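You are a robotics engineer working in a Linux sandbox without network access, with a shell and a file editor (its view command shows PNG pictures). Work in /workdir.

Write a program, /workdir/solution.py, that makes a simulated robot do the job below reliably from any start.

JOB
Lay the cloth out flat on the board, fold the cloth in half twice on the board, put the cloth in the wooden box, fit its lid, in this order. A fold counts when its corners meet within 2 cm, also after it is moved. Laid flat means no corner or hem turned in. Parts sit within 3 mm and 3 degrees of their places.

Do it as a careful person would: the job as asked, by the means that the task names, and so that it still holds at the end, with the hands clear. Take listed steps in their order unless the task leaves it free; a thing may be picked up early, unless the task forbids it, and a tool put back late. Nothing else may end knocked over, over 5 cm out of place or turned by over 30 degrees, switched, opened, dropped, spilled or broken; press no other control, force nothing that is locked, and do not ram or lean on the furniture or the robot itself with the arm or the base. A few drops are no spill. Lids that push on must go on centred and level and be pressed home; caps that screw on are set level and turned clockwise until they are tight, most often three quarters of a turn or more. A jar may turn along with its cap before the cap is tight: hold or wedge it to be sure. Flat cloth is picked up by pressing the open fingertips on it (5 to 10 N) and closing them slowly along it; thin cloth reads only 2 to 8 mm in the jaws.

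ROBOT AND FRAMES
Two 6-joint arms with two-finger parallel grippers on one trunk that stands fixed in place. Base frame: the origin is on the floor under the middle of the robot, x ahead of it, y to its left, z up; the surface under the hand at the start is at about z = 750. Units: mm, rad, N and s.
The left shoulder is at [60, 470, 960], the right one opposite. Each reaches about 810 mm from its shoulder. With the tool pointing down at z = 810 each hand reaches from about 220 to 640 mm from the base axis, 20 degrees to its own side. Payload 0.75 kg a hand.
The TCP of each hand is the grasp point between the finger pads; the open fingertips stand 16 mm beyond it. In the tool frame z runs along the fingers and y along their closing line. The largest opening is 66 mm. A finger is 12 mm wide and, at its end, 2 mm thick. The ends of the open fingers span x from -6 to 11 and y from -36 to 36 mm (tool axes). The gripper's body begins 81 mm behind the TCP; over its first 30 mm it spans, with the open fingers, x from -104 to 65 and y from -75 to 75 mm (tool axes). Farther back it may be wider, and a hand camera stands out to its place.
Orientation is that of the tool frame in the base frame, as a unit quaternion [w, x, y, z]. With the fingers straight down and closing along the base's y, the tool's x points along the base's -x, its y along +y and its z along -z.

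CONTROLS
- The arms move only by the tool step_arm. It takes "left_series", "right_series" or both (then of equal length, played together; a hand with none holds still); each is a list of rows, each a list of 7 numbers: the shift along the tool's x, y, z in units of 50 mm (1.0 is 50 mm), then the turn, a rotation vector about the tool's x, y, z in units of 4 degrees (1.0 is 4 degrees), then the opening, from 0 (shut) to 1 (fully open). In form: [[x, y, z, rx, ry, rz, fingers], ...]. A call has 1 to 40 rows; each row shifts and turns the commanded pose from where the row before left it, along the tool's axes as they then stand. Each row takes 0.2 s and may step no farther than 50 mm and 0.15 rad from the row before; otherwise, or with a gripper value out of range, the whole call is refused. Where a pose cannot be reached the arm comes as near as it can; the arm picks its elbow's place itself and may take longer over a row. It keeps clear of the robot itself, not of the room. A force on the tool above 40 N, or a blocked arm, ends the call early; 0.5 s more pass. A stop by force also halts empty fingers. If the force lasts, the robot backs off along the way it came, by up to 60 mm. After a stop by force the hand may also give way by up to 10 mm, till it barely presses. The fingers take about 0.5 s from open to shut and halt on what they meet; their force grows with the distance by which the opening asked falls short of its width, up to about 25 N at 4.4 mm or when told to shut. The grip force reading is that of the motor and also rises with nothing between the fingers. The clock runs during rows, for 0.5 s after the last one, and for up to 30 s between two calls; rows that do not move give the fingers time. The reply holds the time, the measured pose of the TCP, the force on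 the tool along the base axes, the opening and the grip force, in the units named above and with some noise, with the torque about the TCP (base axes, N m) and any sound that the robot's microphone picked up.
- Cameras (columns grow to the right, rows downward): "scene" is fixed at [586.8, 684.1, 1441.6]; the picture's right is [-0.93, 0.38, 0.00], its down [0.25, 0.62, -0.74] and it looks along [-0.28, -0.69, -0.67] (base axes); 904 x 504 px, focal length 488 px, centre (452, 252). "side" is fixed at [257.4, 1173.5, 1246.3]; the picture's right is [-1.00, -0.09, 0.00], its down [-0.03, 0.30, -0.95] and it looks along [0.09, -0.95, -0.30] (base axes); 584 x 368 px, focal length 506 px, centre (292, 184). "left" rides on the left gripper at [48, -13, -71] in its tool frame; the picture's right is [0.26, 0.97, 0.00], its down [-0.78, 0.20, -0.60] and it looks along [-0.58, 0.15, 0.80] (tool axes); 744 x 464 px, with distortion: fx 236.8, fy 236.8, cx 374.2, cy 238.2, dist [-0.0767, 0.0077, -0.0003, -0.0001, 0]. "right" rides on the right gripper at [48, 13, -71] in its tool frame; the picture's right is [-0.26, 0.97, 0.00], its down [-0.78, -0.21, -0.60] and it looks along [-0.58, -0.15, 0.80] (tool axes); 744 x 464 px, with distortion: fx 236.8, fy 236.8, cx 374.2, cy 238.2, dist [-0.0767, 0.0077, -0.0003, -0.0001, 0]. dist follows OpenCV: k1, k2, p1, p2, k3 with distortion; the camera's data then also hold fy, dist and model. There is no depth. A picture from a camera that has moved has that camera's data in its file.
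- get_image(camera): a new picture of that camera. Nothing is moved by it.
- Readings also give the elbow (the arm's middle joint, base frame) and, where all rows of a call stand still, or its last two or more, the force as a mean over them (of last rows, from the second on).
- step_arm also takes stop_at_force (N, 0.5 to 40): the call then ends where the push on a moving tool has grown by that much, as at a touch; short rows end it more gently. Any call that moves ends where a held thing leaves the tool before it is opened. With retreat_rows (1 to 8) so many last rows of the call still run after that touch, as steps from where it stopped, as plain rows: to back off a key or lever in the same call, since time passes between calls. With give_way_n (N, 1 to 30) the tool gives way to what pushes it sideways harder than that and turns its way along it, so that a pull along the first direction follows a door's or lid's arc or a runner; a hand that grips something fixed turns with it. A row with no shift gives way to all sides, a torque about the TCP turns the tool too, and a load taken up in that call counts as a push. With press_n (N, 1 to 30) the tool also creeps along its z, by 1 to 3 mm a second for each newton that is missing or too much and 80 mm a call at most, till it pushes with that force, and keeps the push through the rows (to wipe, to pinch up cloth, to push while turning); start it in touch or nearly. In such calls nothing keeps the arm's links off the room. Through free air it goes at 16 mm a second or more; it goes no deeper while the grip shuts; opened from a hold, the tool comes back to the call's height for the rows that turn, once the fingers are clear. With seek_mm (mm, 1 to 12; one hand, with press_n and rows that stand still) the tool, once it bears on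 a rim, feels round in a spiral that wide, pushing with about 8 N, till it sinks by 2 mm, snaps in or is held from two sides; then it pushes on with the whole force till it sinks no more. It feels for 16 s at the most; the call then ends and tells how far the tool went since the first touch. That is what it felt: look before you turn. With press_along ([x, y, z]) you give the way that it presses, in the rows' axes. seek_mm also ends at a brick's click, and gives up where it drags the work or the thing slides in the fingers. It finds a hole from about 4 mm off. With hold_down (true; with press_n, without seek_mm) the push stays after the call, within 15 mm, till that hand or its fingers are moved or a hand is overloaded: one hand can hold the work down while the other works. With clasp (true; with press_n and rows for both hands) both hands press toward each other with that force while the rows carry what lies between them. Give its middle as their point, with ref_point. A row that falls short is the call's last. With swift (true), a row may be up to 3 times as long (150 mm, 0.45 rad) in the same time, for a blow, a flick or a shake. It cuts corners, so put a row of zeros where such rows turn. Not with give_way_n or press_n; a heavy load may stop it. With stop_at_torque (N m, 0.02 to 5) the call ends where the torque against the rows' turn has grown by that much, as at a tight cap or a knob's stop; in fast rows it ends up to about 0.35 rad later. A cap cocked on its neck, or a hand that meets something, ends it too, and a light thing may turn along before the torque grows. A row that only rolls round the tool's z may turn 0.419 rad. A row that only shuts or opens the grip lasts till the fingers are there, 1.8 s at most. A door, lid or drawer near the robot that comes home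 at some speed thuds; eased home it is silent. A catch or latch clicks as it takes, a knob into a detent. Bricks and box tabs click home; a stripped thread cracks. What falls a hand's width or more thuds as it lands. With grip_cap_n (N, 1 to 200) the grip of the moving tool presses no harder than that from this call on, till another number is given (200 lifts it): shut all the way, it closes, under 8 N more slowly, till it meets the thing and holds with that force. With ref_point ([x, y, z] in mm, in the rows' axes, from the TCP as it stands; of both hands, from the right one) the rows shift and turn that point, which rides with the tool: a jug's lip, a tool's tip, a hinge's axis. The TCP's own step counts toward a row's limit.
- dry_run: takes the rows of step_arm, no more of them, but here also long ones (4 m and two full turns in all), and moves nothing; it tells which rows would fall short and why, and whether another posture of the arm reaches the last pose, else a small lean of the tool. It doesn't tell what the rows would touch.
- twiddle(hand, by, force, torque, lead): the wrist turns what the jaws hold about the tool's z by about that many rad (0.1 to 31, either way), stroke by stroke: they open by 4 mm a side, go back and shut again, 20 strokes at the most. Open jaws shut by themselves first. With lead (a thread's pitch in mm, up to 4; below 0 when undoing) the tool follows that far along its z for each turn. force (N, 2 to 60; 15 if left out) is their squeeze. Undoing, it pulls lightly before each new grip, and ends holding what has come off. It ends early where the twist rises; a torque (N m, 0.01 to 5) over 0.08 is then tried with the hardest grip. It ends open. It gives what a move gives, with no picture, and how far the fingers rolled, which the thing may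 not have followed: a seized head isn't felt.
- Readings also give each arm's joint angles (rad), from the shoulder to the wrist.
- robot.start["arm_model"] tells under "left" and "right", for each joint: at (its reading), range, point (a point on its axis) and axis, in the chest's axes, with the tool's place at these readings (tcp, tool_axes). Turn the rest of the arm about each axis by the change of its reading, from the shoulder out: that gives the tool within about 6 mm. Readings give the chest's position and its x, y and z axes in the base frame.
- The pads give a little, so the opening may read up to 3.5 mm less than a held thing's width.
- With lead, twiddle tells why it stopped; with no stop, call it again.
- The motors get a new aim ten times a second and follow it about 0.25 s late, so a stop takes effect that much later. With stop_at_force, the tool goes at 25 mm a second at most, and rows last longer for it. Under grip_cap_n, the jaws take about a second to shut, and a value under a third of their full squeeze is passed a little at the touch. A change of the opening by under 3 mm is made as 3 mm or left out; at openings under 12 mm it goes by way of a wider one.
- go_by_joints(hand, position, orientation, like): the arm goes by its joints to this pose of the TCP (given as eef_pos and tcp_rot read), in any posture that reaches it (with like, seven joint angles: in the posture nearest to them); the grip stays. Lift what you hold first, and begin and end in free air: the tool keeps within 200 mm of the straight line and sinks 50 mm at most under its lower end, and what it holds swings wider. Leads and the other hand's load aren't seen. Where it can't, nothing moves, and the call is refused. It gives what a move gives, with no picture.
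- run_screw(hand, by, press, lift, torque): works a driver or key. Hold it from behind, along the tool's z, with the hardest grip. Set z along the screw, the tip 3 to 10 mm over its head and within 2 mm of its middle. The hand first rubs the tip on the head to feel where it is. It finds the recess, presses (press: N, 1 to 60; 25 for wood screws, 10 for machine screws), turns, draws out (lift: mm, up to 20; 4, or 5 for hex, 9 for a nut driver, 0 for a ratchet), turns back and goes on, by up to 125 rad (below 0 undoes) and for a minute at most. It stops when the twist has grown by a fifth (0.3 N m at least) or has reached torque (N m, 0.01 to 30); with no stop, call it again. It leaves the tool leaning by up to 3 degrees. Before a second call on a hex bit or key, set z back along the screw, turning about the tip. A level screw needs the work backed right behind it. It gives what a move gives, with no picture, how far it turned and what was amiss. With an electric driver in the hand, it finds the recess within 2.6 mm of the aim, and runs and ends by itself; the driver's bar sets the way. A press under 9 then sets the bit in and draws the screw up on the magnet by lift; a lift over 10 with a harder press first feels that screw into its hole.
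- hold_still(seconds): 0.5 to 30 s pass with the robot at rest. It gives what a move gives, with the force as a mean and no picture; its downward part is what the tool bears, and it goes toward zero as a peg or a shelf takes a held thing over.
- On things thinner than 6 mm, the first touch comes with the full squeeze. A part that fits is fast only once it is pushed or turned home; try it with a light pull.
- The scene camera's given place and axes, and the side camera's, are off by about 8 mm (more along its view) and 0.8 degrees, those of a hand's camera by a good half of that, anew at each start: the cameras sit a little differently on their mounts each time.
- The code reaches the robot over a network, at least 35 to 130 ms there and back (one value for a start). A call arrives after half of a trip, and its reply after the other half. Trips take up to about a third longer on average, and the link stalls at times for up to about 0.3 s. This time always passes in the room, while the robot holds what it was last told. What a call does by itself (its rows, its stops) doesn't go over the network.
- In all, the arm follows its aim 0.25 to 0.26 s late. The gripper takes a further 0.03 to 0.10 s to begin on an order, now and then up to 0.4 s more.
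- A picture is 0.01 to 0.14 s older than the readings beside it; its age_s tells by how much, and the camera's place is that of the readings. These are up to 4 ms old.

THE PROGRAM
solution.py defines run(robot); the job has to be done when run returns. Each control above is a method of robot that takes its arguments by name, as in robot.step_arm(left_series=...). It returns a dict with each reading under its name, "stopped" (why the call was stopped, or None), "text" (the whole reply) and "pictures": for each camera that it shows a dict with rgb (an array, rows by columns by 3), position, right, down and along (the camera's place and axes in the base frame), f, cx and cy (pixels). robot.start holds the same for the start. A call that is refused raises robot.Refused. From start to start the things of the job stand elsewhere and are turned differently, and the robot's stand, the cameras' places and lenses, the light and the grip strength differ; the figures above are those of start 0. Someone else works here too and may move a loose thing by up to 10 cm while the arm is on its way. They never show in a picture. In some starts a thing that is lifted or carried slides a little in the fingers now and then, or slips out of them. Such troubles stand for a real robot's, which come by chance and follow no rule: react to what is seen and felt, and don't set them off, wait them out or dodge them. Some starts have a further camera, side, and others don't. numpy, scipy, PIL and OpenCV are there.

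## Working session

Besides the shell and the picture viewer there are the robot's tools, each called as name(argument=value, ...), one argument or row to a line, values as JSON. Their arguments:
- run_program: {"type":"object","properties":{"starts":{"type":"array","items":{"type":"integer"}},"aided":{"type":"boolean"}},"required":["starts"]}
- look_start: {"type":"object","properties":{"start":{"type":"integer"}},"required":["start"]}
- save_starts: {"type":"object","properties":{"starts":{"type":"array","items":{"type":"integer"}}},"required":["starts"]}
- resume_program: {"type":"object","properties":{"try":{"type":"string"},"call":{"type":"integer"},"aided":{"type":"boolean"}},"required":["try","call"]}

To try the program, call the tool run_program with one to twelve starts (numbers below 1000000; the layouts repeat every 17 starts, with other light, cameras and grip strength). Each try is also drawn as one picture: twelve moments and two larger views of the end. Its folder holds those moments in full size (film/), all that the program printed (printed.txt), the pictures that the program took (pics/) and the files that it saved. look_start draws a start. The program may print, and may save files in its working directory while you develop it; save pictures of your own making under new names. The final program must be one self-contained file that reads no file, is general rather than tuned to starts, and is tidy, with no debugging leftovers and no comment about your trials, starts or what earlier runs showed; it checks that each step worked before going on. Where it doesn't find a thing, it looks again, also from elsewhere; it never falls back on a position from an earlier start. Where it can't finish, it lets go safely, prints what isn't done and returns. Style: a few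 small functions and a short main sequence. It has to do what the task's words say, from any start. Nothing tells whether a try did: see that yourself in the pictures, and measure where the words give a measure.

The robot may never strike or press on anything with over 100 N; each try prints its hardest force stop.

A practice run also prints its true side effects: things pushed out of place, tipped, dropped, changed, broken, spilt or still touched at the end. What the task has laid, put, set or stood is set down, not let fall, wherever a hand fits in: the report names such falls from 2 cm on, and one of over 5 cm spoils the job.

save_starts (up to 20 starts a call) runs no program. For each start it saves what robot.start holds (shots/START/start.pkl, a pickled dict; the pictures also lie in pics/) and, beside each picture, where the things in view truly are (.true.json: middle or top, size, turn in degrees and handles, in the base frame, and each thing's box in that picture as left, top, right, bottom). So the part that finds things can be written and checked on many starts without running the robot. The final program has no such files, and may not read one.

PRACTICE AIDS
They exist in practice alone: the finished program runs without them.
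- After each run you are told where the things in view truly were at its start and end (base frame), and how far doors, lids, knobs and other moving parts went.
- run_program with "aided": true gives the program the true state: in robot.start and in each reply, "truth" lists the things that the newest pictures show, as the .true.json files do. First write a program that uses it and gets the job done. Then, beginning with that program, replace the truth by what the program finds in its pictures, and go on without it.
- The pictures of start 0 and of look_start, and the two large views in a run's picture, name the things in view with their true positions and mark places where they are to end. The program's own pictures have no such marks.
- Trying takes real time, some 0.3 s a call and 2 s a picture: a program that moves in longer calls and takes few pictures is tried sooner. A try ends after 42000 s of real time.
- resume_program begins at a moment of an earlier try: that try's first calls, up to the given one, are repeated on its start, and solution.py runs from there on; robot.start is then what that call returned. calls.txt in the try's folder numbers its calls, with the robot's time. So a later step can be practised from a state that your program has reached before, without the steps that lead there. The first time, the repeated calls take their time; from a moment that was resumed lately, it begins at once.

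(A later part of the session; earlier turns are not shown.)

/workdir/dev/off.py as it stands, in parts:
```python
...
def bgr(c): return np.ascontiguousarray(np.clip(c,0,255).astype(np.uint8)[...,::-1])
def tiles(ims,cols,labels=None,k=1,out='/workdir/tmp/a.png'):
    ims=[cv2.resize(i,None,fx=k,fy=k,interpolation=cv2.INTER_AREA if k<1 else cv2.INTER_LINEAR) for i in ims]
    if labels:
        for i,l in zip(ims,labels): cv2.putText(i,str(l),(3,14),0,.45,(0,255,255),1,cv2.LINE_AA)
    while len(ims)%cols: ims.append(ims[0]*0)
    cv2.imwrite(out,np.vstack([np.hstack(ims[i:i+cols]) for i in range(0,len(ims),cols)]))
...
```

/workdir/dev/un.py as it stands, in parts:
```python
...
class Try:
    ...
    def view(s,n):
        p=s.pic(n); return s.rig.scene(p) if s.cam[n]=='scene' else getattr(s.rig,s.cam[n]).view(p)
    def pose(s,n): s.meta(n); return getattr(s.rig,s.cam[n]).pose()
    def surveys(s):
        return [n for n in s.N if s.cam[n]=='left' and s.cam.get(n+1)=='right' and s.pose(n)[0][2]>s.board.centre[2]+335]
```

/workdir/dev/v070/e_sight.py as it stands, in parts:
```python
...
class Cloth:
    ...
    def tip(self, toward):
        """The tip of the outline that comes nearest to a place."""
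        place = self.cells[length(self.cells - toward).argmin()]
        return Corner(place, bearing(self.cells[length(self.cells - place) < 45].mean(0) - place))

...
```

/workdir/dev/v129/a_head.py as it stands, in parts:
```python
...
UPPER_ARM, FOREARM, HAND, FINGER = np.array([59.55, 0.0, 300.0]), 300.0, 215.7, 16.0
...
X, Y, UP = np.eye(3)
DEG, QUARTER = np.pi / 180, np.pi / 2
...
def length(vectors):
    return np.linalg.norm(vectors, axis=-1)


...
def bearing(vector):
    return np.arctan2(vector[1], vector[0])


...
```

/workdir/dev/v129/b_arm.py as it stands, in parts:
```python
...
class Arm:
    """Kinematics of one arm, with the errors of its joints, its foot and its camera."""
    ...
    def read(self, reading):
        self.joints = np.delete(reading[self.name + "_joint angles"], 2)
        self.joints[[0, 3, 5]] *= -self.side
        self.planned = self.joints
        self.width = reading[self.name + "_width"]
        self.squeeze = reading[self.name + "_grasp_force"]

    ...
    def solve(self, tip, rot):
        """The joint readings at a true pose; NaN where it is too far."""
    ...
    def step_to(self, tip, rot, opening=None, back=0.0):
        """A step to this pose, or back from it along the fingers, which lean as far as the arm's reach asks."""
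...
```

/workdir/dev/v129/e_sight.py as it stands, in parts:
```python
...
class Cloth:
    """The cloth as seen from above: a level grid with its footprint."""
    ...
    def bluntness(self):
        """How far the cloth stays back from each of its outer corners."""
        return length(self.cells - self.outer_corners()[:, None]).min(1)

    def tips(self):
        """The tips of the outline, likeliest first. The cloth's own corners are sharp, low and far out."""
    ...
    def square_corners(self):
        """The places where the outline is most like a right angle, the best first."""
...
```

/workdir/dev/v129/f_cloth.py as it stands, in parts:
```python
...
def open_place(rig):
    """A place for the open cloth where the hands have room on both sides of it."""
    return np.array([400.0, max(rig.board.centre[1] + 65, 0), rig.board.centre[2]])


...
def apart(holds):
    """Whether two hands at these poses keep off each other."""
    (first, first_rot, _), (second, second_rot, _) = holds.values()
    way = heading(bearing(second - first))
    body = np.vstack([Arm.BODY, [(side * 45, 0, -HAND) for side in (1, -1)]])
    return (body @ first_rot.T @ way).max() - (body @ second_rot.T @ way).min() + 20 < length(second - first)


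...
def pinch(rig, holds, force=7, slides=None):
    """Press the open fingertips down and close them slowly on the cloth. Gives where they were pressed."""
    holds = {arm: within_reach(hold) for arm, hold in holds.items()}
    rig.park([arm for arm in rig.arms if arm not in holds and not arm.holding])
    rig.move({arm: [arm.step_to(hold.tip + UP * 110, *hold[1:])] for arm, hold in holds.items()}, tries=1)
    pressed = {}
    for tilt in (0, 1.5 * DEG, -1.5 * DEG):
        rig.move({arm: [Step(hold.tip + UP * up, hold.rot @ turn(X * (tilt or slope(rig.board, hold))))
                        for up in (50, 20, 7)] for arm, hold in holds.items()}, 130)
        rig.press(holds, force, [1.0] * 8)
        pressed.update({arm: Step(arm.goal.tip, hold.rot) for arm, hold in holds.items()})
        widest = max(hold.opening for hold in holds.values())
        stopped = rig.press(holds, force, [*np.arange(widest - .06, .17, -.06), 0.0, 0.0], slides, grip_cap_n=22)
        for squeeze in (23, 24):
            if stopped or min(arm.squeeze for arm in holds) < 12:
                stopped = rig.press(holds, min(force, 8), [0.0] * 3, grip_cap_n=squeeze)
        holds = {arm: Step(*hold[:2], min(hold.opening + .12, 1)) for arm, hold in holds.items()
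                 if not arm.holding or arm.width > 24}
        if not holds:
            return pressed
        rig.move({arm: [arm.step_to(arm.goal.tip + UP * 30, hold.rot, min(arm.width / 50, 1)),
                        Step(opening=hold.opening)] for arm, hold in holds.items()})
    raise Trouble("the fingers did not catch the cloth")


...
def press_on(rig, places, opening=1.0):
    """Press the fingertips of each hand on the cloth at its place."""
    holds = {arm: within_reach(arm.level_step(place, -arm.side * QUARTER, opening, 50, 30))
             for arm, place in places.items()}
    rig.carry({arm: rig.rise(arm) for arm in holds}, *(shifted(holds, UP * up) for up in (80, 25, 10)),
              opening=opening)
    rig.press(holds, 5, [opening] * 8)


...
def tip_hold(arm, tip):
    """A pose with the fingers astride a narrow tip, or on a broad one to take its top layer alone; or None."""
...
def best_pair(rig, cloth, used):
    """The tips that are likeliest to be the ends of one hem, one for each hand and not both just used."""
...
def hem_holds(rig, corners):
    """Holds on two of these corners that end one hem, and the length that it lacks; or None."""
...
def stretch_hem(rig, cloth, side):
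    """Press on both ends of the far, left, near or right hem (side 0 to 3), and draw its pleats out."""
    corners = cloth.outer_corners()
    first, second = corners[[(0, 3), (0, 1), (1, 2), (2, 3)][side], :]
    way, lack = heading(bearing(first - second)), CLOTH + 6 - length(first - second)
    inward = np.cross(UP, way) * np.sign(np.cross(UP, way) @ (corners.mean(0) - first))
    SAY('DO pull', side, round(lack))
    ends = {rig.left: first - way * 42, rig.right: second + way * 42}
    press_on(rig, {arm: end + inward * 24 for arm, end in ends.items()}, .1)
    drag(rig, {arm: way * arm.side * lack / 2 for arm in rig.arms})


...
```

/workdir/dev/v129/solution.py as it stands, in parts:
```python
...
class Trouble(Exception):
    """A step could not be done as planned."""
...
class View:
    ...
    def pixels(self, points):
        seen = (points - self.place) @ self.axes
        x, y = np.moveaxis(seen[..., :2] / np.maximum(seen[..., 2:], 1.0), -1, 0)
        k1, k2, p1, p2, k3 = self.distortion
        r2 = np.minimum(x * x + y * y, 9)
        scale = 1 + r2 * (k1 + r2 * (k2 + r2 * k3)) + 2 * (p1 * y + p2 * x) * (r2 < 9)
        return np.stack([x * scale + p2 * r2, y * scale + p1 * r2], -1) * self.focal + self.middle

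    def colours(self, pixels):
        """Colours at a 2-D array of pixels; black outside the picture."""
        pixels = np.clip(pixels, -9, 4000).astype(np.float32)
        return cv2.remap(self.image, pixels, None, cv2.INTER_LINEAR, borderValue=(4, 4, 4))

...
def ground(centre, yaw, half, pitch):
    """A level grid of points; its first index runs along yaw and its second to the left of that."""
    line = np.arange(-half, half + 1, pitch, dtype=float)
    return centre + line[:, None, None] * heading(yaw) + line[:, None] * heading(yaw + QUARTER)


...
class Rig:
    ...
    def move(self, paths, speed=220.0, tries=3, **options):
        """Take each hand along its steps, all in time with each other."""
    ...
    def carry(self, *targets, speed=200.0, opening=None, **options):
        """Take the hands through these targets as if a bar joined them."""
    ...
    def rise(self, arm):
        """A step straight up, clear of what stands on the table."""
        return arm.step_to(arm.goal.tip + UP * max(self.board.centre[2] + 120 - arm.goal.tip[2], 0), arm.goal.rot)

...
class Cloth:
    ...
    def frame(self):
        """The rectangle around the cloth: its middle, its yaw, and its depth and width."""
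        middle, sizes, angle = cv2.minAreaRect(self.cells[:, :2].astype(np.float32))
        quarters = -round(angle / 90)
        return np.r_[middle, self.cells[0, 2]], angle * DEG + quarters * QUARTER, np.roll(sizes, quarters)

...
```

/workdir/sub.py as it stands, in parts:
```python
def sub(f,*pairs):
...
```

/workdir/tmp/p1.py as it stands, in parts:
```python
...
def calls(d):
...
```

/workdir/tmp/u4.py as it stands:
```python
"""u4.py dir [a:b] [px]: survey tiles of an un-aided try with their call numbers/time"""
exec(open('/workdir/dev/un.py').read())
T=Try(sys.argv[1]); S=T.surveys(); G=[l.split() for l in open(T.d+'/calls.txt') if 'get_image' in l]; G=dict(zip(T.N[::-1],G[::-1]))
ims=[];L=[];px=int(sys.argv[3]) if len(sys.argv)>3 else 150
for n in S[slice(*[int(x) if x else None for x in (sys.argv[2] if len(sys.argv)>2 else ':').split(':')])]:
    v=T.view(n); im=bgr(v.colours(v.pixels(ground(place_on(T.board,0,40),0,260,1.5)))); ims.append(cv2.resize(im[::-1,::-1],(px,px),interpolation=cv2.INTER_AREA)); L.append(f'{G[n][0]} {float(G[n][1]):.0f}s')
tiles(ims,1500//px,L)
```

run_program(
  starts=[99,100,101,102,103,104,105,106,107,108,109,110],
  aided=false,
)

```text
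start 99: the program ran to its end; ended at 642 s after 291 calls; force stops 0; side effects: none; picture: runs/130_start99/film.png
truly, at the start (base frame, mm): cloth middle [447.0, 299.0, 759.0], its own corners [[394.0, 377.0, 742.0], [351.0, 290.0, 748.0], [552.0, 300.0, 742.0], [452.0, 386.0, 743.0]], 26% lying open; board top [450.0, -93.0, 747.0], turned -93.0 degrees; cloth box top [342.0, -438.0, 747.0], turned -93.0 degrees; wooden lid middle [626.0, -522.0, 763.0], turned -92.0 degrees; wooden box middle [342.0, -438.0, 764.0], turned -93.0 degrees
truly, at the end (base frame, mm): cloth middle [350.0, -433.0, 755.0], its own corners [[411.0, -356.0, 748.0], [403.0, -355.0, 749.0], [416.0, -350.0, 749.0], [412.0, -352.0, 758.0]], 26% lying open; board top [450.0, -93.0, 747.0], turned -93.0 degrees; cloth box top [341.0, -439.0, 747.0], turned -93.0 degrees; wooden lid middle [341.0, -440.0, 801.0], turned -93.0 degrees; wooden box middle [341.0, -439.0, 764.0], turned -93.0 degrees
going on from the pose as read: it found no way there; nothing moved

start 100: the program ran to its end; ended at 898 s after 418 calls; force stops 0; side effects: none; picture: runs/130_start100/film.png
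truly, at the start (base frame, mm): cloth middle [455.0, 230.0, 761.0], its own corners [[422.0, 303.0, 744.0], [365.0, 236.0, 753.0], [568.0, 209.0, 744.0], [462.0, 309.0, 745.0]], 25% lying open; board top [427.0, -89.0, 749.0], turned -94.0 degrees; cloth box top [313.0, -431.0, 749.0], turned -94.0 degrees; wooden lid middle [554.0, -496.0, 765.0], turned -176.0 degrees; wooden box middle [313.0, -431.0, 765.0], turned -94.0 degrees
truly, at the end (base frame, mm): cloth middle [319.0, -419.0, 753.0], its own corners [[389.0, -339.0, 751.0], [390.0, -345.0, 750.0], [388.0, -343.0, 756.0], [391.0, -341.0, 754.0]], 26% lying open; board top [427.0, -89.0, 749.0], turned -94.0 degrees; cloth box top [313.0, -430.0, 749.0], turned -94.0 degrees; wooden lid middle [312.0, -431.0, 803.0], turned 176.0 degrees; wooden box middle [313.0, -430.0, 765.0], turned -94.0 degrees
going on from the pose as read: it found no way there; nothing moved

start 101: the program ran to its end; ended at 3210 s after 1550 calls; force stops 0; side effects: none; picture: runs/130_start101/film.png
truly, at the start (base frame, mm): cloth middle [297.0, 347.0, 758.0], its own corners [[271.0, 459.0, 742.0], [210.0, 374.0, 750.0], [396.0, 288.0, 742.0], [329.0, 429.0, 742.0]], 28% lying open; board top [384.0, -2.0, 747.0], turned -84.0 degrees; cloth box top [331.0, -359.0, 747.0], turned -84.0 degrees; wooden lid middle [613.0, -424.0, 763.0], turned -168.0 degrees; wooden box middle [331.0, -359.0, 764.0], turned -84.0 degrees
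truly, at the end (base frame, mm): cloth middle [325.0, -355.0, 752.0], its own corners [[376.0, -268.0, 766.0], [369.0, -262.0, 748.0], [374.0, -268.0, 748.0], [378.0, -266.0, 748.0]], 26% lying open; board top [384.0, -2.0, 747.0], turned -84.0 degrees; cloth box top [330.0, -361.0, 747.0], turned -84.0 degrees; wooden lid middle [329.0, -362.0, 801.0], turned -174.0 degrees; wooden box middle [330.0, -361.0, 764.0], turned -84.0 degrees
the way is out of the left hand's reach
the way is out of the left hand's reach
going on from the pose as read: it found no way there; nothing moved
the corners of the fold do not meet
the corners of the fold do not meet

start 102: the program ran to its end; ended at 1416 s after 664 calls; force stops 2, the hardest at 48 N; side effects: none; picture: runs/130_start102/film.png
truly, at the start (base frame, mm): cloth middle [456.0, 279.0, 760.0], its own corners [[426.0, 346.0, 741.0], [372.0, 281.0, 747.0], [552.0, 269.0, 741.0], [464.0, 349.0, 742.0]], 23% lying open; board top [398.0, -69.0, 746.0], turned -91.0 degrees; cloth box top [301.0, -417.0, 746.0], turned -91.0 degrees; wooden lid middle [562.0, -417.0, 762.0], turned -73.0 degrees; wooden box middle [301.0, -417.0, 762.0], turned -91.0 degrees
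truly, at the end (base frame, mm): cloth middle [300.0, -420.0, 752.0], its own corners [[363.0, -335.0, 747.0], [358.0, -340.0, 753.0], [359.0, -334.0, 750.0], [360.0, -341.0, 749.0]], 26% lying open; board top [398.0, -69.0, 746.0], turned -91.0 degrees; cloth box top [303.0, -416.0, 746.0], turned -91.0 degrees; wooden lid middle [304.0, -415.0, 800.0], turned -91.0 degrees; wooden box middle [303.0, -416.0, 762.0], turned -91.0 degrees
the corners of the fold do not meet

start 103: the program ran to its end; ended at 4468 s after 2228 calls; force stops 0; side effects: none; picture: runs/130_start103/film.png
truly, at the start (base frame, mm): cloth middle [465.0, 190.0, 758.0], its own corners [[426.0, 253.0, 742.0], [370.0, 185.0, 751.0], [577.0, 173.0, 742.0], [466.0, 266.0, 743.0]], 26% lying open; board top [434.0, -149.0, 747.0], turned -91.0 degrees; cloth box top [337.0, -497.0, 747.0], turned -91.0 degrees; wooden lid middle [604.0, -496.0, 763.0], turned 99.0 degrees; wooden box middle [337.0, -497.0, 763.0], turned -91.0 degrees
truly, at the end (base frame, mm): cloth middle [347.0, -486.0, 754.0], its own corners [[416.0, -410.0, 752.0], [411.0, -405.0, 749.0], [424.0, -408.0, 748.0], [414.0, -413.0, 761.0]], 25% lying open; board top [434.0, -149.0, 747.0], turned -91.0 degrees; wooden lid middle [340.0, -495.0, 801.0], turned 89.0 degrees; wooden box middle [339.0, -496.0, 763.0], turned -91.0 degrees
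a hand fell short
the right hand missed its corner
the right hand holds its corner badly
going on from the pose as read: it found no way there; nothing moved
going on from the pose as read: it found no way there; nothing moved
going on from the pose as read: it found no way there; nothing moved
going on from the pose as read: it found no way there; nothing moved
the left hand missed its corner
going on from the pose as read: it found no way there; nothing moved
going on from the pose as read: it found no way there; nothing moved
going on from the pose as read: it found no way there; nothing moved
the left hand missed its corner
going on from the pose as read: it found no way there; nothing moved
the right hand missed its corner
going on from the pose as read: it found no way there; nothing moved
going on from the pose as read: it found no way there; nothing moved
going on from the pose as read: it found no way there; nothing moved
going on from the pose as read: it found no way there; nothing moved
the left hand missed its corner
the way is out of the left hand's reach
going on from the pose as read: it found no way there; nothing moved

start 104: the program ran to its end; ended at 1118 s after 534 calls; force stops 0; side effects: none; picture: runs/130_start104/film.png
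truly, at the start (base frame, mm): cloth middle [427.0, 351.0, 765.0], its own corners [[405.0, 417.0, 743.0], [342.0, 364.0, 751.0], [535.0, 308.0, 744.0], [442.0, 409.0, 743.0]], 22% lying open; board top [421.0, -32.0, 749.0], turned -91.0 degrees; cloth box top [324.0, -381.0, 749.0], turned -91.0 degrees; wooden lid middle [600.0, -383.0, 765.0], turned -117.0 degrees; wooden box middle [324.0, -381.0, 765.0], turned -91.0 degrees
truly, at the end (base frame, mm): cloth middle [324.0, -374.0, 757.0], its own corners [[385.0, -300.0, 749.0], [381.0, -289.0, 751.0], [388.0, -288.0, 750.0], [377.0, -298.0, 750.0]], 25% lying open; board top [421.0, -32.0, 749.0], turned -91.0 degrees; cloth box top [324.0, -380.0, 749.0], turned -91.0 degrees; wooden lid middle [323.0, -379.0, 803.0], turned -91.0 degrees; wooden box middle [324.0, -380.0, 765.0], turned -91.0 degrees
going on from the pose as read: it found no way there; nothing moved

start 105: the program ran to its end; ended at 1612 s after 812 calls; force stops 0; side effects: none; picture: runs/130_start105/film.png
truly, at the start (base frame, mm): cloth middle [487.0, 199.0, 766.0], its own corners [[453.0, 255.0, 746.0], [396.0, 208.0, 755.0], [607.0, 171.0, 746.0], [484.0, 267.0, 747.0]], 25% lying open; board top [454.0, -141.0, 751.0], turned -91.0 degrees; cloth box top [360.0, -490.0, 751.0], turned -91.0 degrees; wooden lid middle [607.0, -522.0, 767.0], turned 91.0 degrees; wooden box middle [360.0, -490.0, 767.0], turned -91.0 degrees
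truly, at the end (base frame, mm): cloth middle [360.0, -494.0, 755.0], its own corners [[422.0, -413.0, 758.0], [425.0, -410.0, 754.0], [426.0, -413.0, 752.0], [429.0, -416.0, 752.0]], 26% lying open; board top [454.0, -141.0, 751.0], turned -91.0 degrees; wooden lid middle [359.0, -493.0, 805.0], turned 89.0 degrees; wooden box middle [359.0, -492.0, 767.0], turned -91.0 degrees
going on from the pose as read: it found no way there; nothing moved
going on from the pose as read: it found no way there; nothing moved
the corners of the fold do not meet
going on from the pose as read: it found no way there; nothing moved
going on from the pose as read: it found no way there; nothing moved
going on from the pose as read: it found no way there; nothing moved

start 106: the program ran to its end; ended at 1536 s after 775 calls; force stops 0; side effects: none; picture: runs/130_start106/film.png
truly, at the start (base frame, mm): cloth middle [409.0, 194.0, 751.0], its own corners [[400.0, 283.0, 732.0], [322.0, 231.0, 739.0], [507.0, 133.0, 734.0], [450.0, 264.0, 733.0]], 26% lying open; board top [431.0, -148.0, 737.0], turned -92.0 degrees; cloth box top [327.0, -494.0, 737.0], turned -92.0 degrees; wooden lid middle [596.0, -528.0, 753.0], turned -107.0 degrees; wooden box middle [327.0, -494.0, 754.0], turned -92.0 degrees
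truly, at the end (base frame, mm): cloth middle [323.0, -488.0, 743.0], its own corners [[378.0, -407.0, 740.0], [376.0, -399.0, 738.0], [386.0, -404.0, 743.0], [387.0, -402.0, 741.0]], 26% lying open; board top [431.0, -148.0, 737.0], turned -92.0 degrees; wooden lid middle [325.0, -491.0, 791.0], turned -92.0 degrees; wooden box middle [326.0, -492.0, 754.0], turned -92.0 degrees
a hand lost its hold
going on from the pose as read: it found no way there; nothing moved

start 107: the program ran to its end; ended at 883 s after 433 calls; force stops 0; side effects: none; picture: runs/130_start107/film.png
truly, at the start (base frame, mm): cloth middle [425.0, 282.0, 756.0], its own corners [[371.0, 321.0, 740.0], [341.0, 250.0, 742.0], [534.0, 302.0, 740.0], [398.0, 356.0, 742.0]], 24% lying open; board top [431.0, -74.0, 745.0], turned -85.0 degrees; cloth box top [370.0, -430.0, 745.0], turned -85.0 degrees; wooden lid middle [656.0, -426.0, 761.0], turned 100.0 degrees; wooden box middle [370.0, -430.0, 762.0], turned -85.0 degrees
truly, at the end (base frame, mm): cloth middle [364.0, -425.0, 754.0], its own corners [[406.0, -332.0, 750.0], [408.0, -331.0, 748.0], [410.0, -329.0, 746.0], [409.0, -341.0, 754.0]], 24% lying open; board top [431.0, -74.0, 745.0], turned -85.0 degrees; cloth box top [370.0, -431.0, 745.0], turned -85.0 degrees; wooden lid middle [369.0, -432.0, 799.0], turned 95.0 degrees; wooden box middle [370.0, -431.0, 762.0], turned -85.0 degrees
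going on from the pose as read: it found no way there; nothing moved
going on from the pose as read: it found no way there; nothing moved
the lid has moved

start 108: the program ran to its end; ended at 2003 s after 1017 calls; force stops 0; side effects: none; picture: runs/130_start108/film.png
truly, at the start (base frame, mm): cloth middle [356.0, 301.0, 758.0], its own corners [[332.0, 369.0, 737.0], [271.0, 315.0, 748.0], [458.0, 265.0, 738.0], [373.0, 369.0, 740.0]], 23% lying open; board top [438.0, -94.0, 742.0], turned -84.0 degrees; cloth box top [384.0, -451.0, 742.0], turned -84.0 degrees; wooden lid middle [663.0, -408.0, 758.0], turned -90.0 degrees; wooden box middle [384.0, -451.0, 759.0], turned -84.0 degrees
truly, at the end (base frame, mm): cloth middle [376.0, -453.0, 751.0], its own corners [[432.0, -372.0, 751.0], [420.0, -365.0, 749.0], [435.0, -370.0, 745.0], [430.0, -371.0, 756.0]], 25% lying open; board top [438.0, -94.0, 742.0], turned -84.0 degrees; cloth box top [387.0, -452.0, 742.0], turned -84.0 degrees; wooden lid middle [388.0, -453.0, 796.0], turned -84.0 degrees; wooden box middle [387.0, -452.0, 759.0], turned -84.0 degrees
the fingers did not catch the cloth
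a hand fell short
the corners of the fold do not meet
the fingers did not catch the cloth
going on from the pose as read: it found no way there; nothing moved
going on from the pose as read: it found no way there; nothing moved
a hand does not reach the place that it needs

start 109: the program ran to its end; ended at 846 s after 401 calls; force stops 0; side effects: none; picture: runs/130_start109/film.png
truly, at the start (base frame, mm): cloth middle [371.0, 246.0, 762.0], its own corners [[356.0, 308.0, 744.0], [291.0, 278.0, 750.0], [467.0, 190.0, 745.0], [412.0, 317.0, 745.0]], 25% lying open; board top [419.0, -116.0, 749.0], turned -90.0 degrees; cloth box top [327.0, -466.0, 749.0], turned -90.0 degrees; wooden lid middle [582.0, -520.0, 765.0], turned 93.0 degrees; wooden box middle [327.0, -466.0, 766.0], turned -90.0 degrees
truly, at the end (base frame, mm): cloth middle [314.0, -467.0, 757.0], its own corners [[373.0, -381.0, 755.0], [357.0, -380.0, 753.0], [371.0, -382.0, 753.0], [362.0, -377.0, 761.0]], 25% lying open; board top [419.0, -116.0, 749.0], turned -90.0 degrees; wooden lid middle [326.0, -467.0, 803.0], turned 90.0 degrees; wooden box middle [327.0, -466.0, 766.0], turned -90.0 degrees

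start 110: the program ran to its end; ended at 2411 s after 1006 calls; force stops 1, the hardest at 48 N; side effects: none; picture: runs/130_start110/film.png
truly, at the start (base frame, mm): cloth middle [284.0, 316.0, 751.0], its own corners [[249.0, 375.0, 734.0], [190.0, 321.0, 744.0], [388.0, 296.0, 734.0], [300.0, 394.0, 734.0]], 23% lying open; board top [380.0, -14.0, 739.0], turned -86.0 degrees; cloth box top [314.0, -369.0, 739.0], turned -86.0 degrees; wooden lid middle [559.0, -381.0, 755.0], turned 7.0 degrees; wooden box middle [314.0, -369.0, 756.0], turned -86.0 degrees
truly, at the end (base frame, mm): cloth middle [326.0, -362.0, 745.0], its own corners [[385.0, -275.0, 742.0], [391.0, -285.0, 753.0], [388.0, -280.0, 753.0], [383.0, -273.0, 740.0]], 26% lying open; board top [380.0, -14.0, 739.0], turned -86.0 degrees; cloth box top [316.0, -367.0, 739.0], turned -86.0 degrees; wooden lid middle [317.0, -368.0, 793.0], turned 4.0 degrees; wooden box middle [316.0, -367.0, 756.0], turned -86.0 degrees
a hand lost its hold
the fingers did not catch the cloth
the cloth does not come to lie flat
stopped in row 14 (left hand): the arm was blocked (hand on the other arm); the commanded pose is now the measured one
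going on from the pose as read: it found no way there; nothing moved
going on from the pose as read: it found no way there; nothing moved
going on from the pose as read: it found no way there; nothing moved
```

```bash
cd /workdir && cmp solution.py runs/130_start110/solution.py && echo same && python - <<'EOF'
import numpy as np
R={99:([[411,-356,748],[403,-355,749],[416,-350,749],[412,-352,758]],[341,-440,801],-93,[341,-439,764],-93),
100:([[389,-339,751],[390,-345,750],[388,-343,756],[391,-341,754]],[312,-431,803],176,[313,-430,765],-94),
101:([[376,-268,766],[369,-262,748],[374,-268,748],[378,-266,748]],[329,-362,801],-174,[330,-361,764],-84),
102:([[363,-335,747],[358,-340,753],[359,-334,750],[360,-341,749]],[304,-415,800],-91,[303,-416,762],-91),
103:([[416,-410,752],[411,-405,749],[424,-408,748],[414,-413,761]],[340,-495,801],89,[339,-496,763],-91),
104:([[385,-300,749],[381,-289,751],[388,-288,750],[377,-298,750]],[323,-379,803],-91,[324,-380,765],-91),
105:([[422,-413,758],[425,-410,754],[426,-413,752],[429,-416,752]],[359,-493,805],89,[359,-492,767],-91),
106:([[378,-407,740],[376,-399,738],[386,-404,743],[387,-402,741]],[325,-491,791],-92,[326,-492,754],-92),
107:([[406,-332,750],[408,-331,748],[410,-329,746],[409,-341,754]],[369,-432,799],95,[370,-431,762],-85),
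108:([[432,-372,751],[420,-365,749],[435,-370,745],[430,-371,756]],[388,-453,796],-84,[387,-452,759],-84),
109:([[373,-381,755],[357,-380,753],[371,-382,753],[362,-377,761]],[326,-467,803],90,[327,-466,766],-90),
110:([[385,-275,742],[391,-285,753],[388,-280,753],[383,-273,740]],[317,-368,793],4,[316,-367,756],-86)}
for s,(c,l,ly,b,by) in R.items():
    c=np.array(c); d=c-c[:,None]; o=np.subtract(l,b)
    print(s,'corners 3D %.1f  level %.1f'%(np.linalg.norm(d,axis=-1).max(),np.linalg.norm(d[...,:2],axis=-1).max()),' lid off %.1f up %d turn %d'%(np.hypot(*o[:2]),o[2],(ly-by+45)%90-45))
EOF
grep -n -B3 -A3 "other arm" runs/130_start110/calls.txt | cut -c1-200; cat runs/130_start110/printed.txt
```

```text
same
99 corners 3D 13.9  level 13.9  lid off 1.0 up 37 turn 0
100 corners 3D 6.6  level 6.1  lid off 1.4 up 38 turn 0
101 corners 3D 20.2  level 9.8  lid off 1.4 up 37 turn 0
102 corners 3D 9.3  level 7.1  lid off 1.4 up 38 turn 0
103 corners 3D 17.1  level 13.3  lid off 1.4 up 38 turn 0
104 corners 3D 14.9  level 14.9  lid off 1.4 up 38 turn 0
105 corners 3D 9.7  level 7.6  lid off 1.0 up 38 turn 0
106 corners 3D 12.2  level 11.4  lid off 1.4 up 37 turn 0
107 corners 3D 14.5  level 12.0  lid off 1.4 up 37 turn 0
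108 corners 3D 16.3  level 15.8  lid off 1.4 up 37 turn 0
109 corners 3D 16.2  level 16.0  lid off 1.4 up 37 turn 0
110 corners 3D 19.4  level 14.4  lid off 1.4 up 37 turn 0
a hand lost its hold
the fingers did not catch the cloth
the cloth does not come to lie flat
stopped in row 14 (left hand): the arm was blocked (hand on the other arm); the commanded pose is now the measured one
going on from the pose as read: it found no way there; nothing moved
going on from the pose as read: it found no way there; nothing moved
going on from the pose as read: it found no way there; nothing moved
```

save_starts(
  starts=[99,101,103,106,108,110],
)

```text
shots/99: start.pkl, pics/000_scene.true.json, pics/000_right.true.json, pics/000_left.true.json, pics/000_side.true.json
shots/101: start.pkl, pics/000_scene.true.json, pics/000_right.true.json, pics/000_left.true.json, pics/000_side.true.json
shots/103: start.pkl, pics/000_scene.true.json, pics/000_right.true.json, pics/000_left.true.json, pics/000_side.true.json
shots/106: start.pkl, pics/000_scene.true.json, pics/000_right.true.json, pics/000_left.true.json, pics/000_side.true.json
shots/108: start.pkl, pics/000_scene.true.json, pics/000_right.true.json, pics/000_left.true.json, pics/000_side.true.json
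shots/110: start.pkl, pics/000_scene.true.json, pics/000_right.true.json, pics/000_left.true.json, pics/000_side.true.json
```

View /workdir/runs/130_start110/film.png

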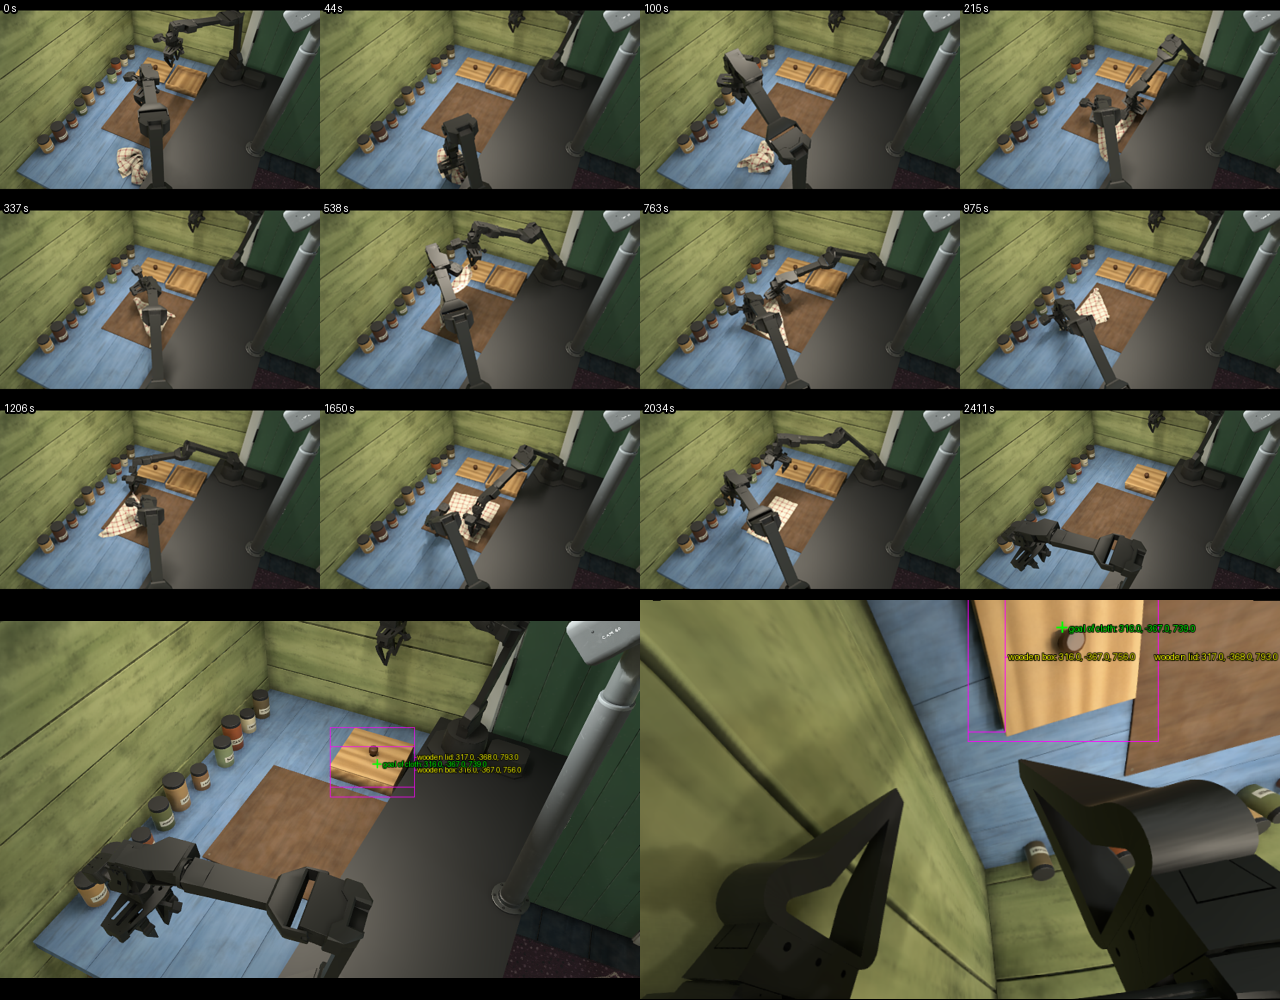

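```bash
cd /workdir && grep -vE "^[0-9]+ [0-9.]+ s (get_image|step_arm|go_by_joints)$" runs/130_start110/calls.txt | cut -c1-200; python tmp/u4.py 130_start110 : 125
```

```text
(no output)
```

View /workdir/tmp/a.png

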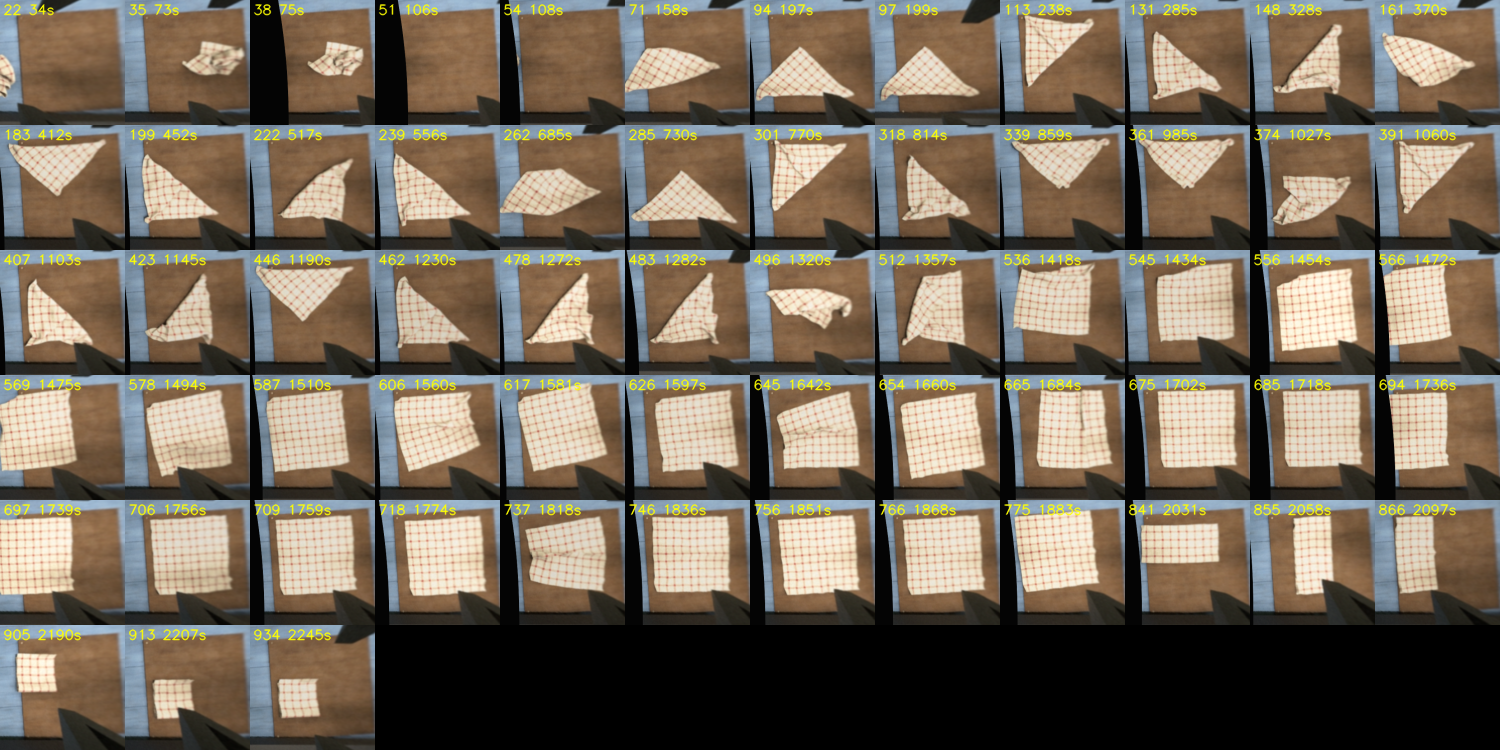

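```bash
cd /workdir && sed -n 474,486p runs/130_start110/calls.txt; cat > tmp/t.py <<'EOF'
exec(open('/workdir/dev/un.py').read())
T=Try('130_start110'); S=T.surveys(); G=[l.split() for l in open(T.d+'/calls.txt') if 'get_image' in l]; G=dict(zip(T.N[::-1],G[::-1]))
n=[n for n in S if G[n][0]=='478'][0]; V=[T.view(n),T.view(n+1)]; C=Cloth(V,open_place(T.rig),T.board); rig=T.rig
for t in C.tips(): print(t.place.round(),round(t.inward/DEG),round(t.merit,2),t.broad)
print('hem',hem_holds(rig,C.square_corners()))
used=np.array([t.place for t in sorted(C.tips()[:4],key=lambda t:t.place[0])[:2]])
pair=best_pair(rig,C,used)
H={a:tip_hold(a,t) for a,t in pair.items()}
h=hem_holds(rig,C.square_corners())
if h: H=h[0]
for a,h in H.items(): print(a.name,h.tip.round(),'z',h.rot[:,2].round(2).tolist(),'cam',round(bearing(-h.rot[:,0])/DEG),'wrist',(h.tip-h.rot[:,2]*HAND).round())
Q={a:np.linspace(a.joints,a.solve(*a.step_to(h.tip+UP*110,h.rot)[:2]),11) for a,h in H.items()}
for i in range(11):
    P_=[]
    for a in H:
        t,R=a.pose(Q[a][i]); P_.append(t+np.vstack([Arm.BODY,[0,0,-150],[0,0,-HAND]])@R.T)
    d=length(P_[0][:,None]-P_[1]); print(i,round(d.min()),np.unravel_index(d.argmin(),d.shape))
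EOF
python tmp/t.py; grep -l "other arm" runs/*/printed.txt runs/*/log.txt 2>/dev/null | tail -12
```

```text
474 1257.2 s step_arm
475 1263.5 s step_arm
476 1265.5 s step_arm
477 1272.2 s step_arm
478 1272.4 s get_image
479 1272.5 s get_image
480 1276.6 s step_arm
481 1278.1 s step_arm
482 1281.7 s step_arm
483 1281.8 s get_image
484 1282.0 s get_image
485 1286.6 s step_arm
486 1288.9 s step_arm
[536. -63. 737.] 160 0.99 False
[256. 179. 737.] -77 0.99 False
[274. -81. 737.] 48 0.45 True
[358. -85. 737.] 99 0.01 True
hem None
left [299. -52. 737.] z [-0.07, -0.08, -0.99] cam -132 wrist [314. -35. 951.]
right [511. -53. 737.] z [0.24, -0.09, -0.97] cam -20 wrist [458. -34. 945.]
0 234 (np.int64(4), np.int64(10))
1 188 (np.int64(4), np.int64(4))
2 139 (np.int64(4), np.int64(4))
3 111 (np.int64(4), np.int64(4))
4 82 (np.int64(4), np.int64(2))
5 65 (np.int64(4), np.int64(2))
6 25 (np.int64(2), np.int64(2))
7 11 (np.int64(1), np.int64(3))
8 18 (np.int64(1), np.int64(5))
9 33 (np.int64(1), np.int64(11))
10 49 (np.int64(3), np.int64(11))
runs/015_start13/log.txt
runs/015_start3/log.txt
runs/015_start5/log.txt
runs/015_start6/log.txt
runs/015_start7/log.txt
runs/050_start14/log.txt
runs/054_start15/log.txt
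runs/066_start1/log.txt
runs/069_start0/log.txt
runs/069_start8/log.txt
runs/116_start35/log.txt
runs/122_start65/log.txt
```

```bash
cd /workdir && for d in 116_start35 122_start65 069_start8; do grep -B4 -A1 "other arm" runs/$d/log.txt | cut -c1-260 | head -9; echo; done
cat > tmp/t6.py <<'EOF'
"""clearance of the two hands on the way to and from two-handed holds"""
exec(open('/workdir/dev/un.py').read())
from scipy.spatial import cKDTree
rng=np.random.default_rng(0)
W=rng.dirichlet(np.ones(12)*.12,500); hand=np.vstack([W@Arm.BODY,[(42*np.cos(a),42*np.sin(a),-z) for a in np.arange(0,6.3,.5) for z in range(110,250,15)]])
def clear(paths):
    Q={a:np.vstack([np.linspace(p,q,13) for p,q in zip(P_,P_[1:])]) for a,P_ in paths.items()}; out=[]
    for i in range(len(Q[rig.left])):
        A,B=[t+hand@R.T for t,R in (a.pose(Q[a][i]) for a in Q)]; out.append(cKDTree(A).query(B)[0].min())
    return round(min(out)),round(out[-1])
for d in sys.argv[1:]:
    T=Try(d); rig=T.rig
    for n in T.surveys():
        V=[T.view(n),T.view(n+1)]; C=Cloth(V,open_place(rig),T.board)
        if not .3<C.share<.78 or not C.whole or C.bluntness().max()<12: continue
        seen=set()
        for used in [np.zeros((1,3))]+[np.array([a.place,b.place]) for a,b in combinations(C.tips()[:3],2)]:
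            pair=best_pair(rig,C,used)
            if not pair: continue
            key=tuple(tuple(t.place) for t in pair.values())
            if key in seen: continue
            seen.add(key); H={a:tip_hold(a,t) for a,t in pair.items()}
            f=lambda a,s:a.solve(*a.step_to(H[a].tip+s,H[a].rot)[:2])
            old=clear({a:[a.joints,f(a,UP*110)] for a in H})
            try: new=clear({a:[a.joints,f(a,UP*130+Y*a.side*100),f(a,UP*110)] for a in H})
            except Trouble as t: new=(-1,-1)
            print(d,n,(H[rig.left].tip-H[rig.right].tip)[:2].round(),old[0],new[0],old[1])
EOF
(python tmp/t6.py 130_start{110,103} 128_start{88,93} > tmp/o1.txt & python tmp/t6.py 130_start{101,108} 128_start{87,96,97} > tmp/o2.txt; wait); cat tmp/o1.txt tmp/o2.txt | wc -l; cat tmp/o1.txt tmp/o2.txt | awk '$(NF-2)<45 || $(NF-1)<45'
```

```text
178 pic left spread/tidy/attempt/find_cloth/survey/look
179 pic right spread/tidy/attempt/find_cloth/survey/look
## flat? 0.8 [250. 253. 314. 313.] [10.  7.  5.  5.]
## DO pull 1 68
180  spread/tidy/attempt/stretch_hem/press_on t=356.9 stopped in row 13 (right hand): the arm was blocked (hand on the other arm); the commanded pose is now the measured one
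     l [492.   -3.1 877.7] e=[  1.2  29.5 125.5] F=[11.5, -10.0, -1.2] w=5.9 g=0.1 lean=29 tilt=1.3 face=-91

     l [ 379.4 -115.5  754. ] e=[-0.1 -0.7  1.8] F=[-2.0, 6.6, -1.2] w=0.0 g=0.1 lean=31 tilt=-1.5 face=-14
     cloth [[503, -171, 749], [337, -79, 752], [563, 32, 749], [339, -146, 749]] open=0.31 top=806.0
59  spread/stretch_out/pinch t=132.3 
     l [ 378.3 -114.5  780.4] e=[-1.1  0.4 -1.8] F=[5.2, -16.3, -4.2] w=0.0 g=0.1 lean=32 tilt=-2.1 face=-14
     TEXT left hand out of reach, approached as far as the arm can: row 2 (row 2: the arm would meet the other arm; short by 4.0 mm and 0.0 rad)
60 go_by_joints spread/stretch_out/pinch/anchor t=133.1 
--
     cloth [[623, -63, 1048], [626, -13, 917], [657, -9, 844], [612, 68, 1023]] open=0.13 top=1089.0
72  spread/stretch_out/lay_down/carry t=157.6 

     TEXT right hand out of reach, approached as far as the arm can: row 1 (row 1: joint 2 at its end (1 is at the shoulder); short by 34.0 mm and 0.052 rad)
     cloth [[410, 154, 929], [400, 59, 1044], [397, 84, 1315], [385, 10, 1090]] open=0.09 top=1343.0
81  spread/__exit__/recovering/let_go t=134.0 
     l [407.6 -12.5 933. ] e=[ -2.7 -91.9 187.2] F=[1.9, -7.6, 20.4] w=2.4 g=27.2 lean=24
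     TEXT left hand out of reach, approached as far as the arm can: row 15 (row 15: the arm would meet the other arm; short by 37.0 mm and 0.017 rad)
     NEAR 26

197
130_start110 161 [227.   7.] 38 58 58
130_start110 180 [-233.    3.] 16 76 76
130_start110 262 [-218.   47.] 34 64 64
130_start110 331 [-146.  171.] 37 37 37
130_start110 331 [151. 162.] 33 37 37
130_start110 366 [210. -13.] 26 47 47
130_start110 534 [-37. 205.] 43 47 47
130_start110 534 [-211.    1.] 10 45 45
130_start110 541 [-208.  -28.] 3 60 60
130_start103 88 [232. -58.] 2 51 62
130_start103 96 [-189.  -21.] 6 38 46
130_start103 138 [-105.  185.] 40 43 43
130_start103 885 [-142.  153.] 39 46 46
128_start88 416 [-155.  158.] 32 35 35
128_start88 433 [212.  -3.] 39 59 59
128_start88 462 [197.   2.] 18 35 35
128_start88 479 [-146.  146.] 41 43 43
128_start88 507 [-208.   91.] 36 55 55
128_start88 522 [229.  -8.] 40 132 132
128_start88 1323 [ -7. 263.] 44 49 49
128_start88 1323 [-99. 159.] 39 39 39
128_start88 1588 [ 45. 193.] 40 40 40
128_start88 1799 [253.   5.] 25 94 100
128_start88 1856 [179. 143.] 43 45 45
128_start88 2007 [115. 150.] 35 43 43
128_start93 45 [ 29. 181.] 32 32 32
128_start93 675 [101. 158.] 37 41 41
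130_start101 99 [-172.   34.] 28 34 34
130_start101 111 [-173.   35.] 24 43 43
130_start101 543 [-118.  168.] 37 37 37
130_start101 722 [ -6. 237.] 38 43 43
130_start101 722 [-194.  138.] 41 41 41
130_start108 62 [ 74. 195.] 44 44 44
130_start108 89 [-150.  159.] 43 49 49
130_start108 142 [-178.  157.] 33 33 33
130_start108 502 [164.  70.] 33 46 46
130_start108 522 [173. 124.] 42 48 48
128_start96 660 [206.  30.] 36 59 59
128_start96 677 [-252.    8.] 36 92 93
128_start96 1047 [156. 163.] 41 41 41
128_start96 1063 [ -6. 225.] 43 52 52
128_start96 1063 [-253.  -57.] 33 86 88
128_start96 1091 [-210.  -21.] 15 59 59
```

```bash
cd /workdir && mkdir -p dev/v130 && cp src/*.py solution.py dev/v130/ && python - <<'EOF'
from sub import sub
sub('src/f_cloth.py','''    rig.move({arm: [arm.step_to(hold.tip + UP * 110, *hold[1:])] for arm, hold in holds.items()}, tries=1)
''','''    approach = ((100, 130), (0, 110))[-len(holds):]
    rig.move({arm: [arm.step_to(hold.tip + (0, arm.side * out, up), *hold[1:]) for out, up in approach]
              for arm, hold in holds.items()}, tries=1)
''','''             for arm, place in places.items()}
    rig.carry({arm: rig.rise(arm) for arm in holds}, *(''','''             for arm, place in places.items()}
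    if len(holds) > 1 and not apart(holds):
        raise Trouble("the hands would meet")
    rig.carry({arm: rig.rise(arm) for arm in holds}, *(''',
'''    ends = {rig.left: first - way * 42, rig.right: second + way * 42}
''','''    inset = way * np.interp(lack, (42, 76), (42, 25))
    ends = {rig.left: first - inset, rig.right: second + inset}
''')
EOF
python tmp/z4.py > tmp/z_after.txt 2>&1; diff tmp/z_before.txt tmp/z_after.txt
cat > tmp/t.py <<'EOF'
exec(open('/workdir/dev/un.py').read())
ims=[];L=[]
for d in sys.argv[1:]:
    T=Try(d); B=T.board; H={n:T.pose(n) for n in T.N[-40:] if T.cam[n]!='scene'}
    for n in T.N[-40:-3][::-1]:
        m=[n,n+2,n+4]
        if all(T.cam.get(k)=='right' for k in m) and H[n][1][1,0]<-.5:
            t,R=H[n]; V=[T.view(k) for k in m]; C=Cloth(V,t+R[:,2]*230,B,200)
            if C.share>.15 and length((C.cells.mean(0)-t-R[:,2]*230)[:2])<60:
                for v in V[::2]:
                    ims.append(np.ascontiguousarray(bgr(v.colours(v.pixels(ground(C.frame()[0]+(25,25,0),B.yaw,105,.6))))[::-1,::-1])); L.append(d[4:]+f' {n}')
                break
tiles(ims,4,L)
EOF
python tmp/t.py 130_start{101,110,103,99,108} 128_start88
```

```text
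(no output)
```

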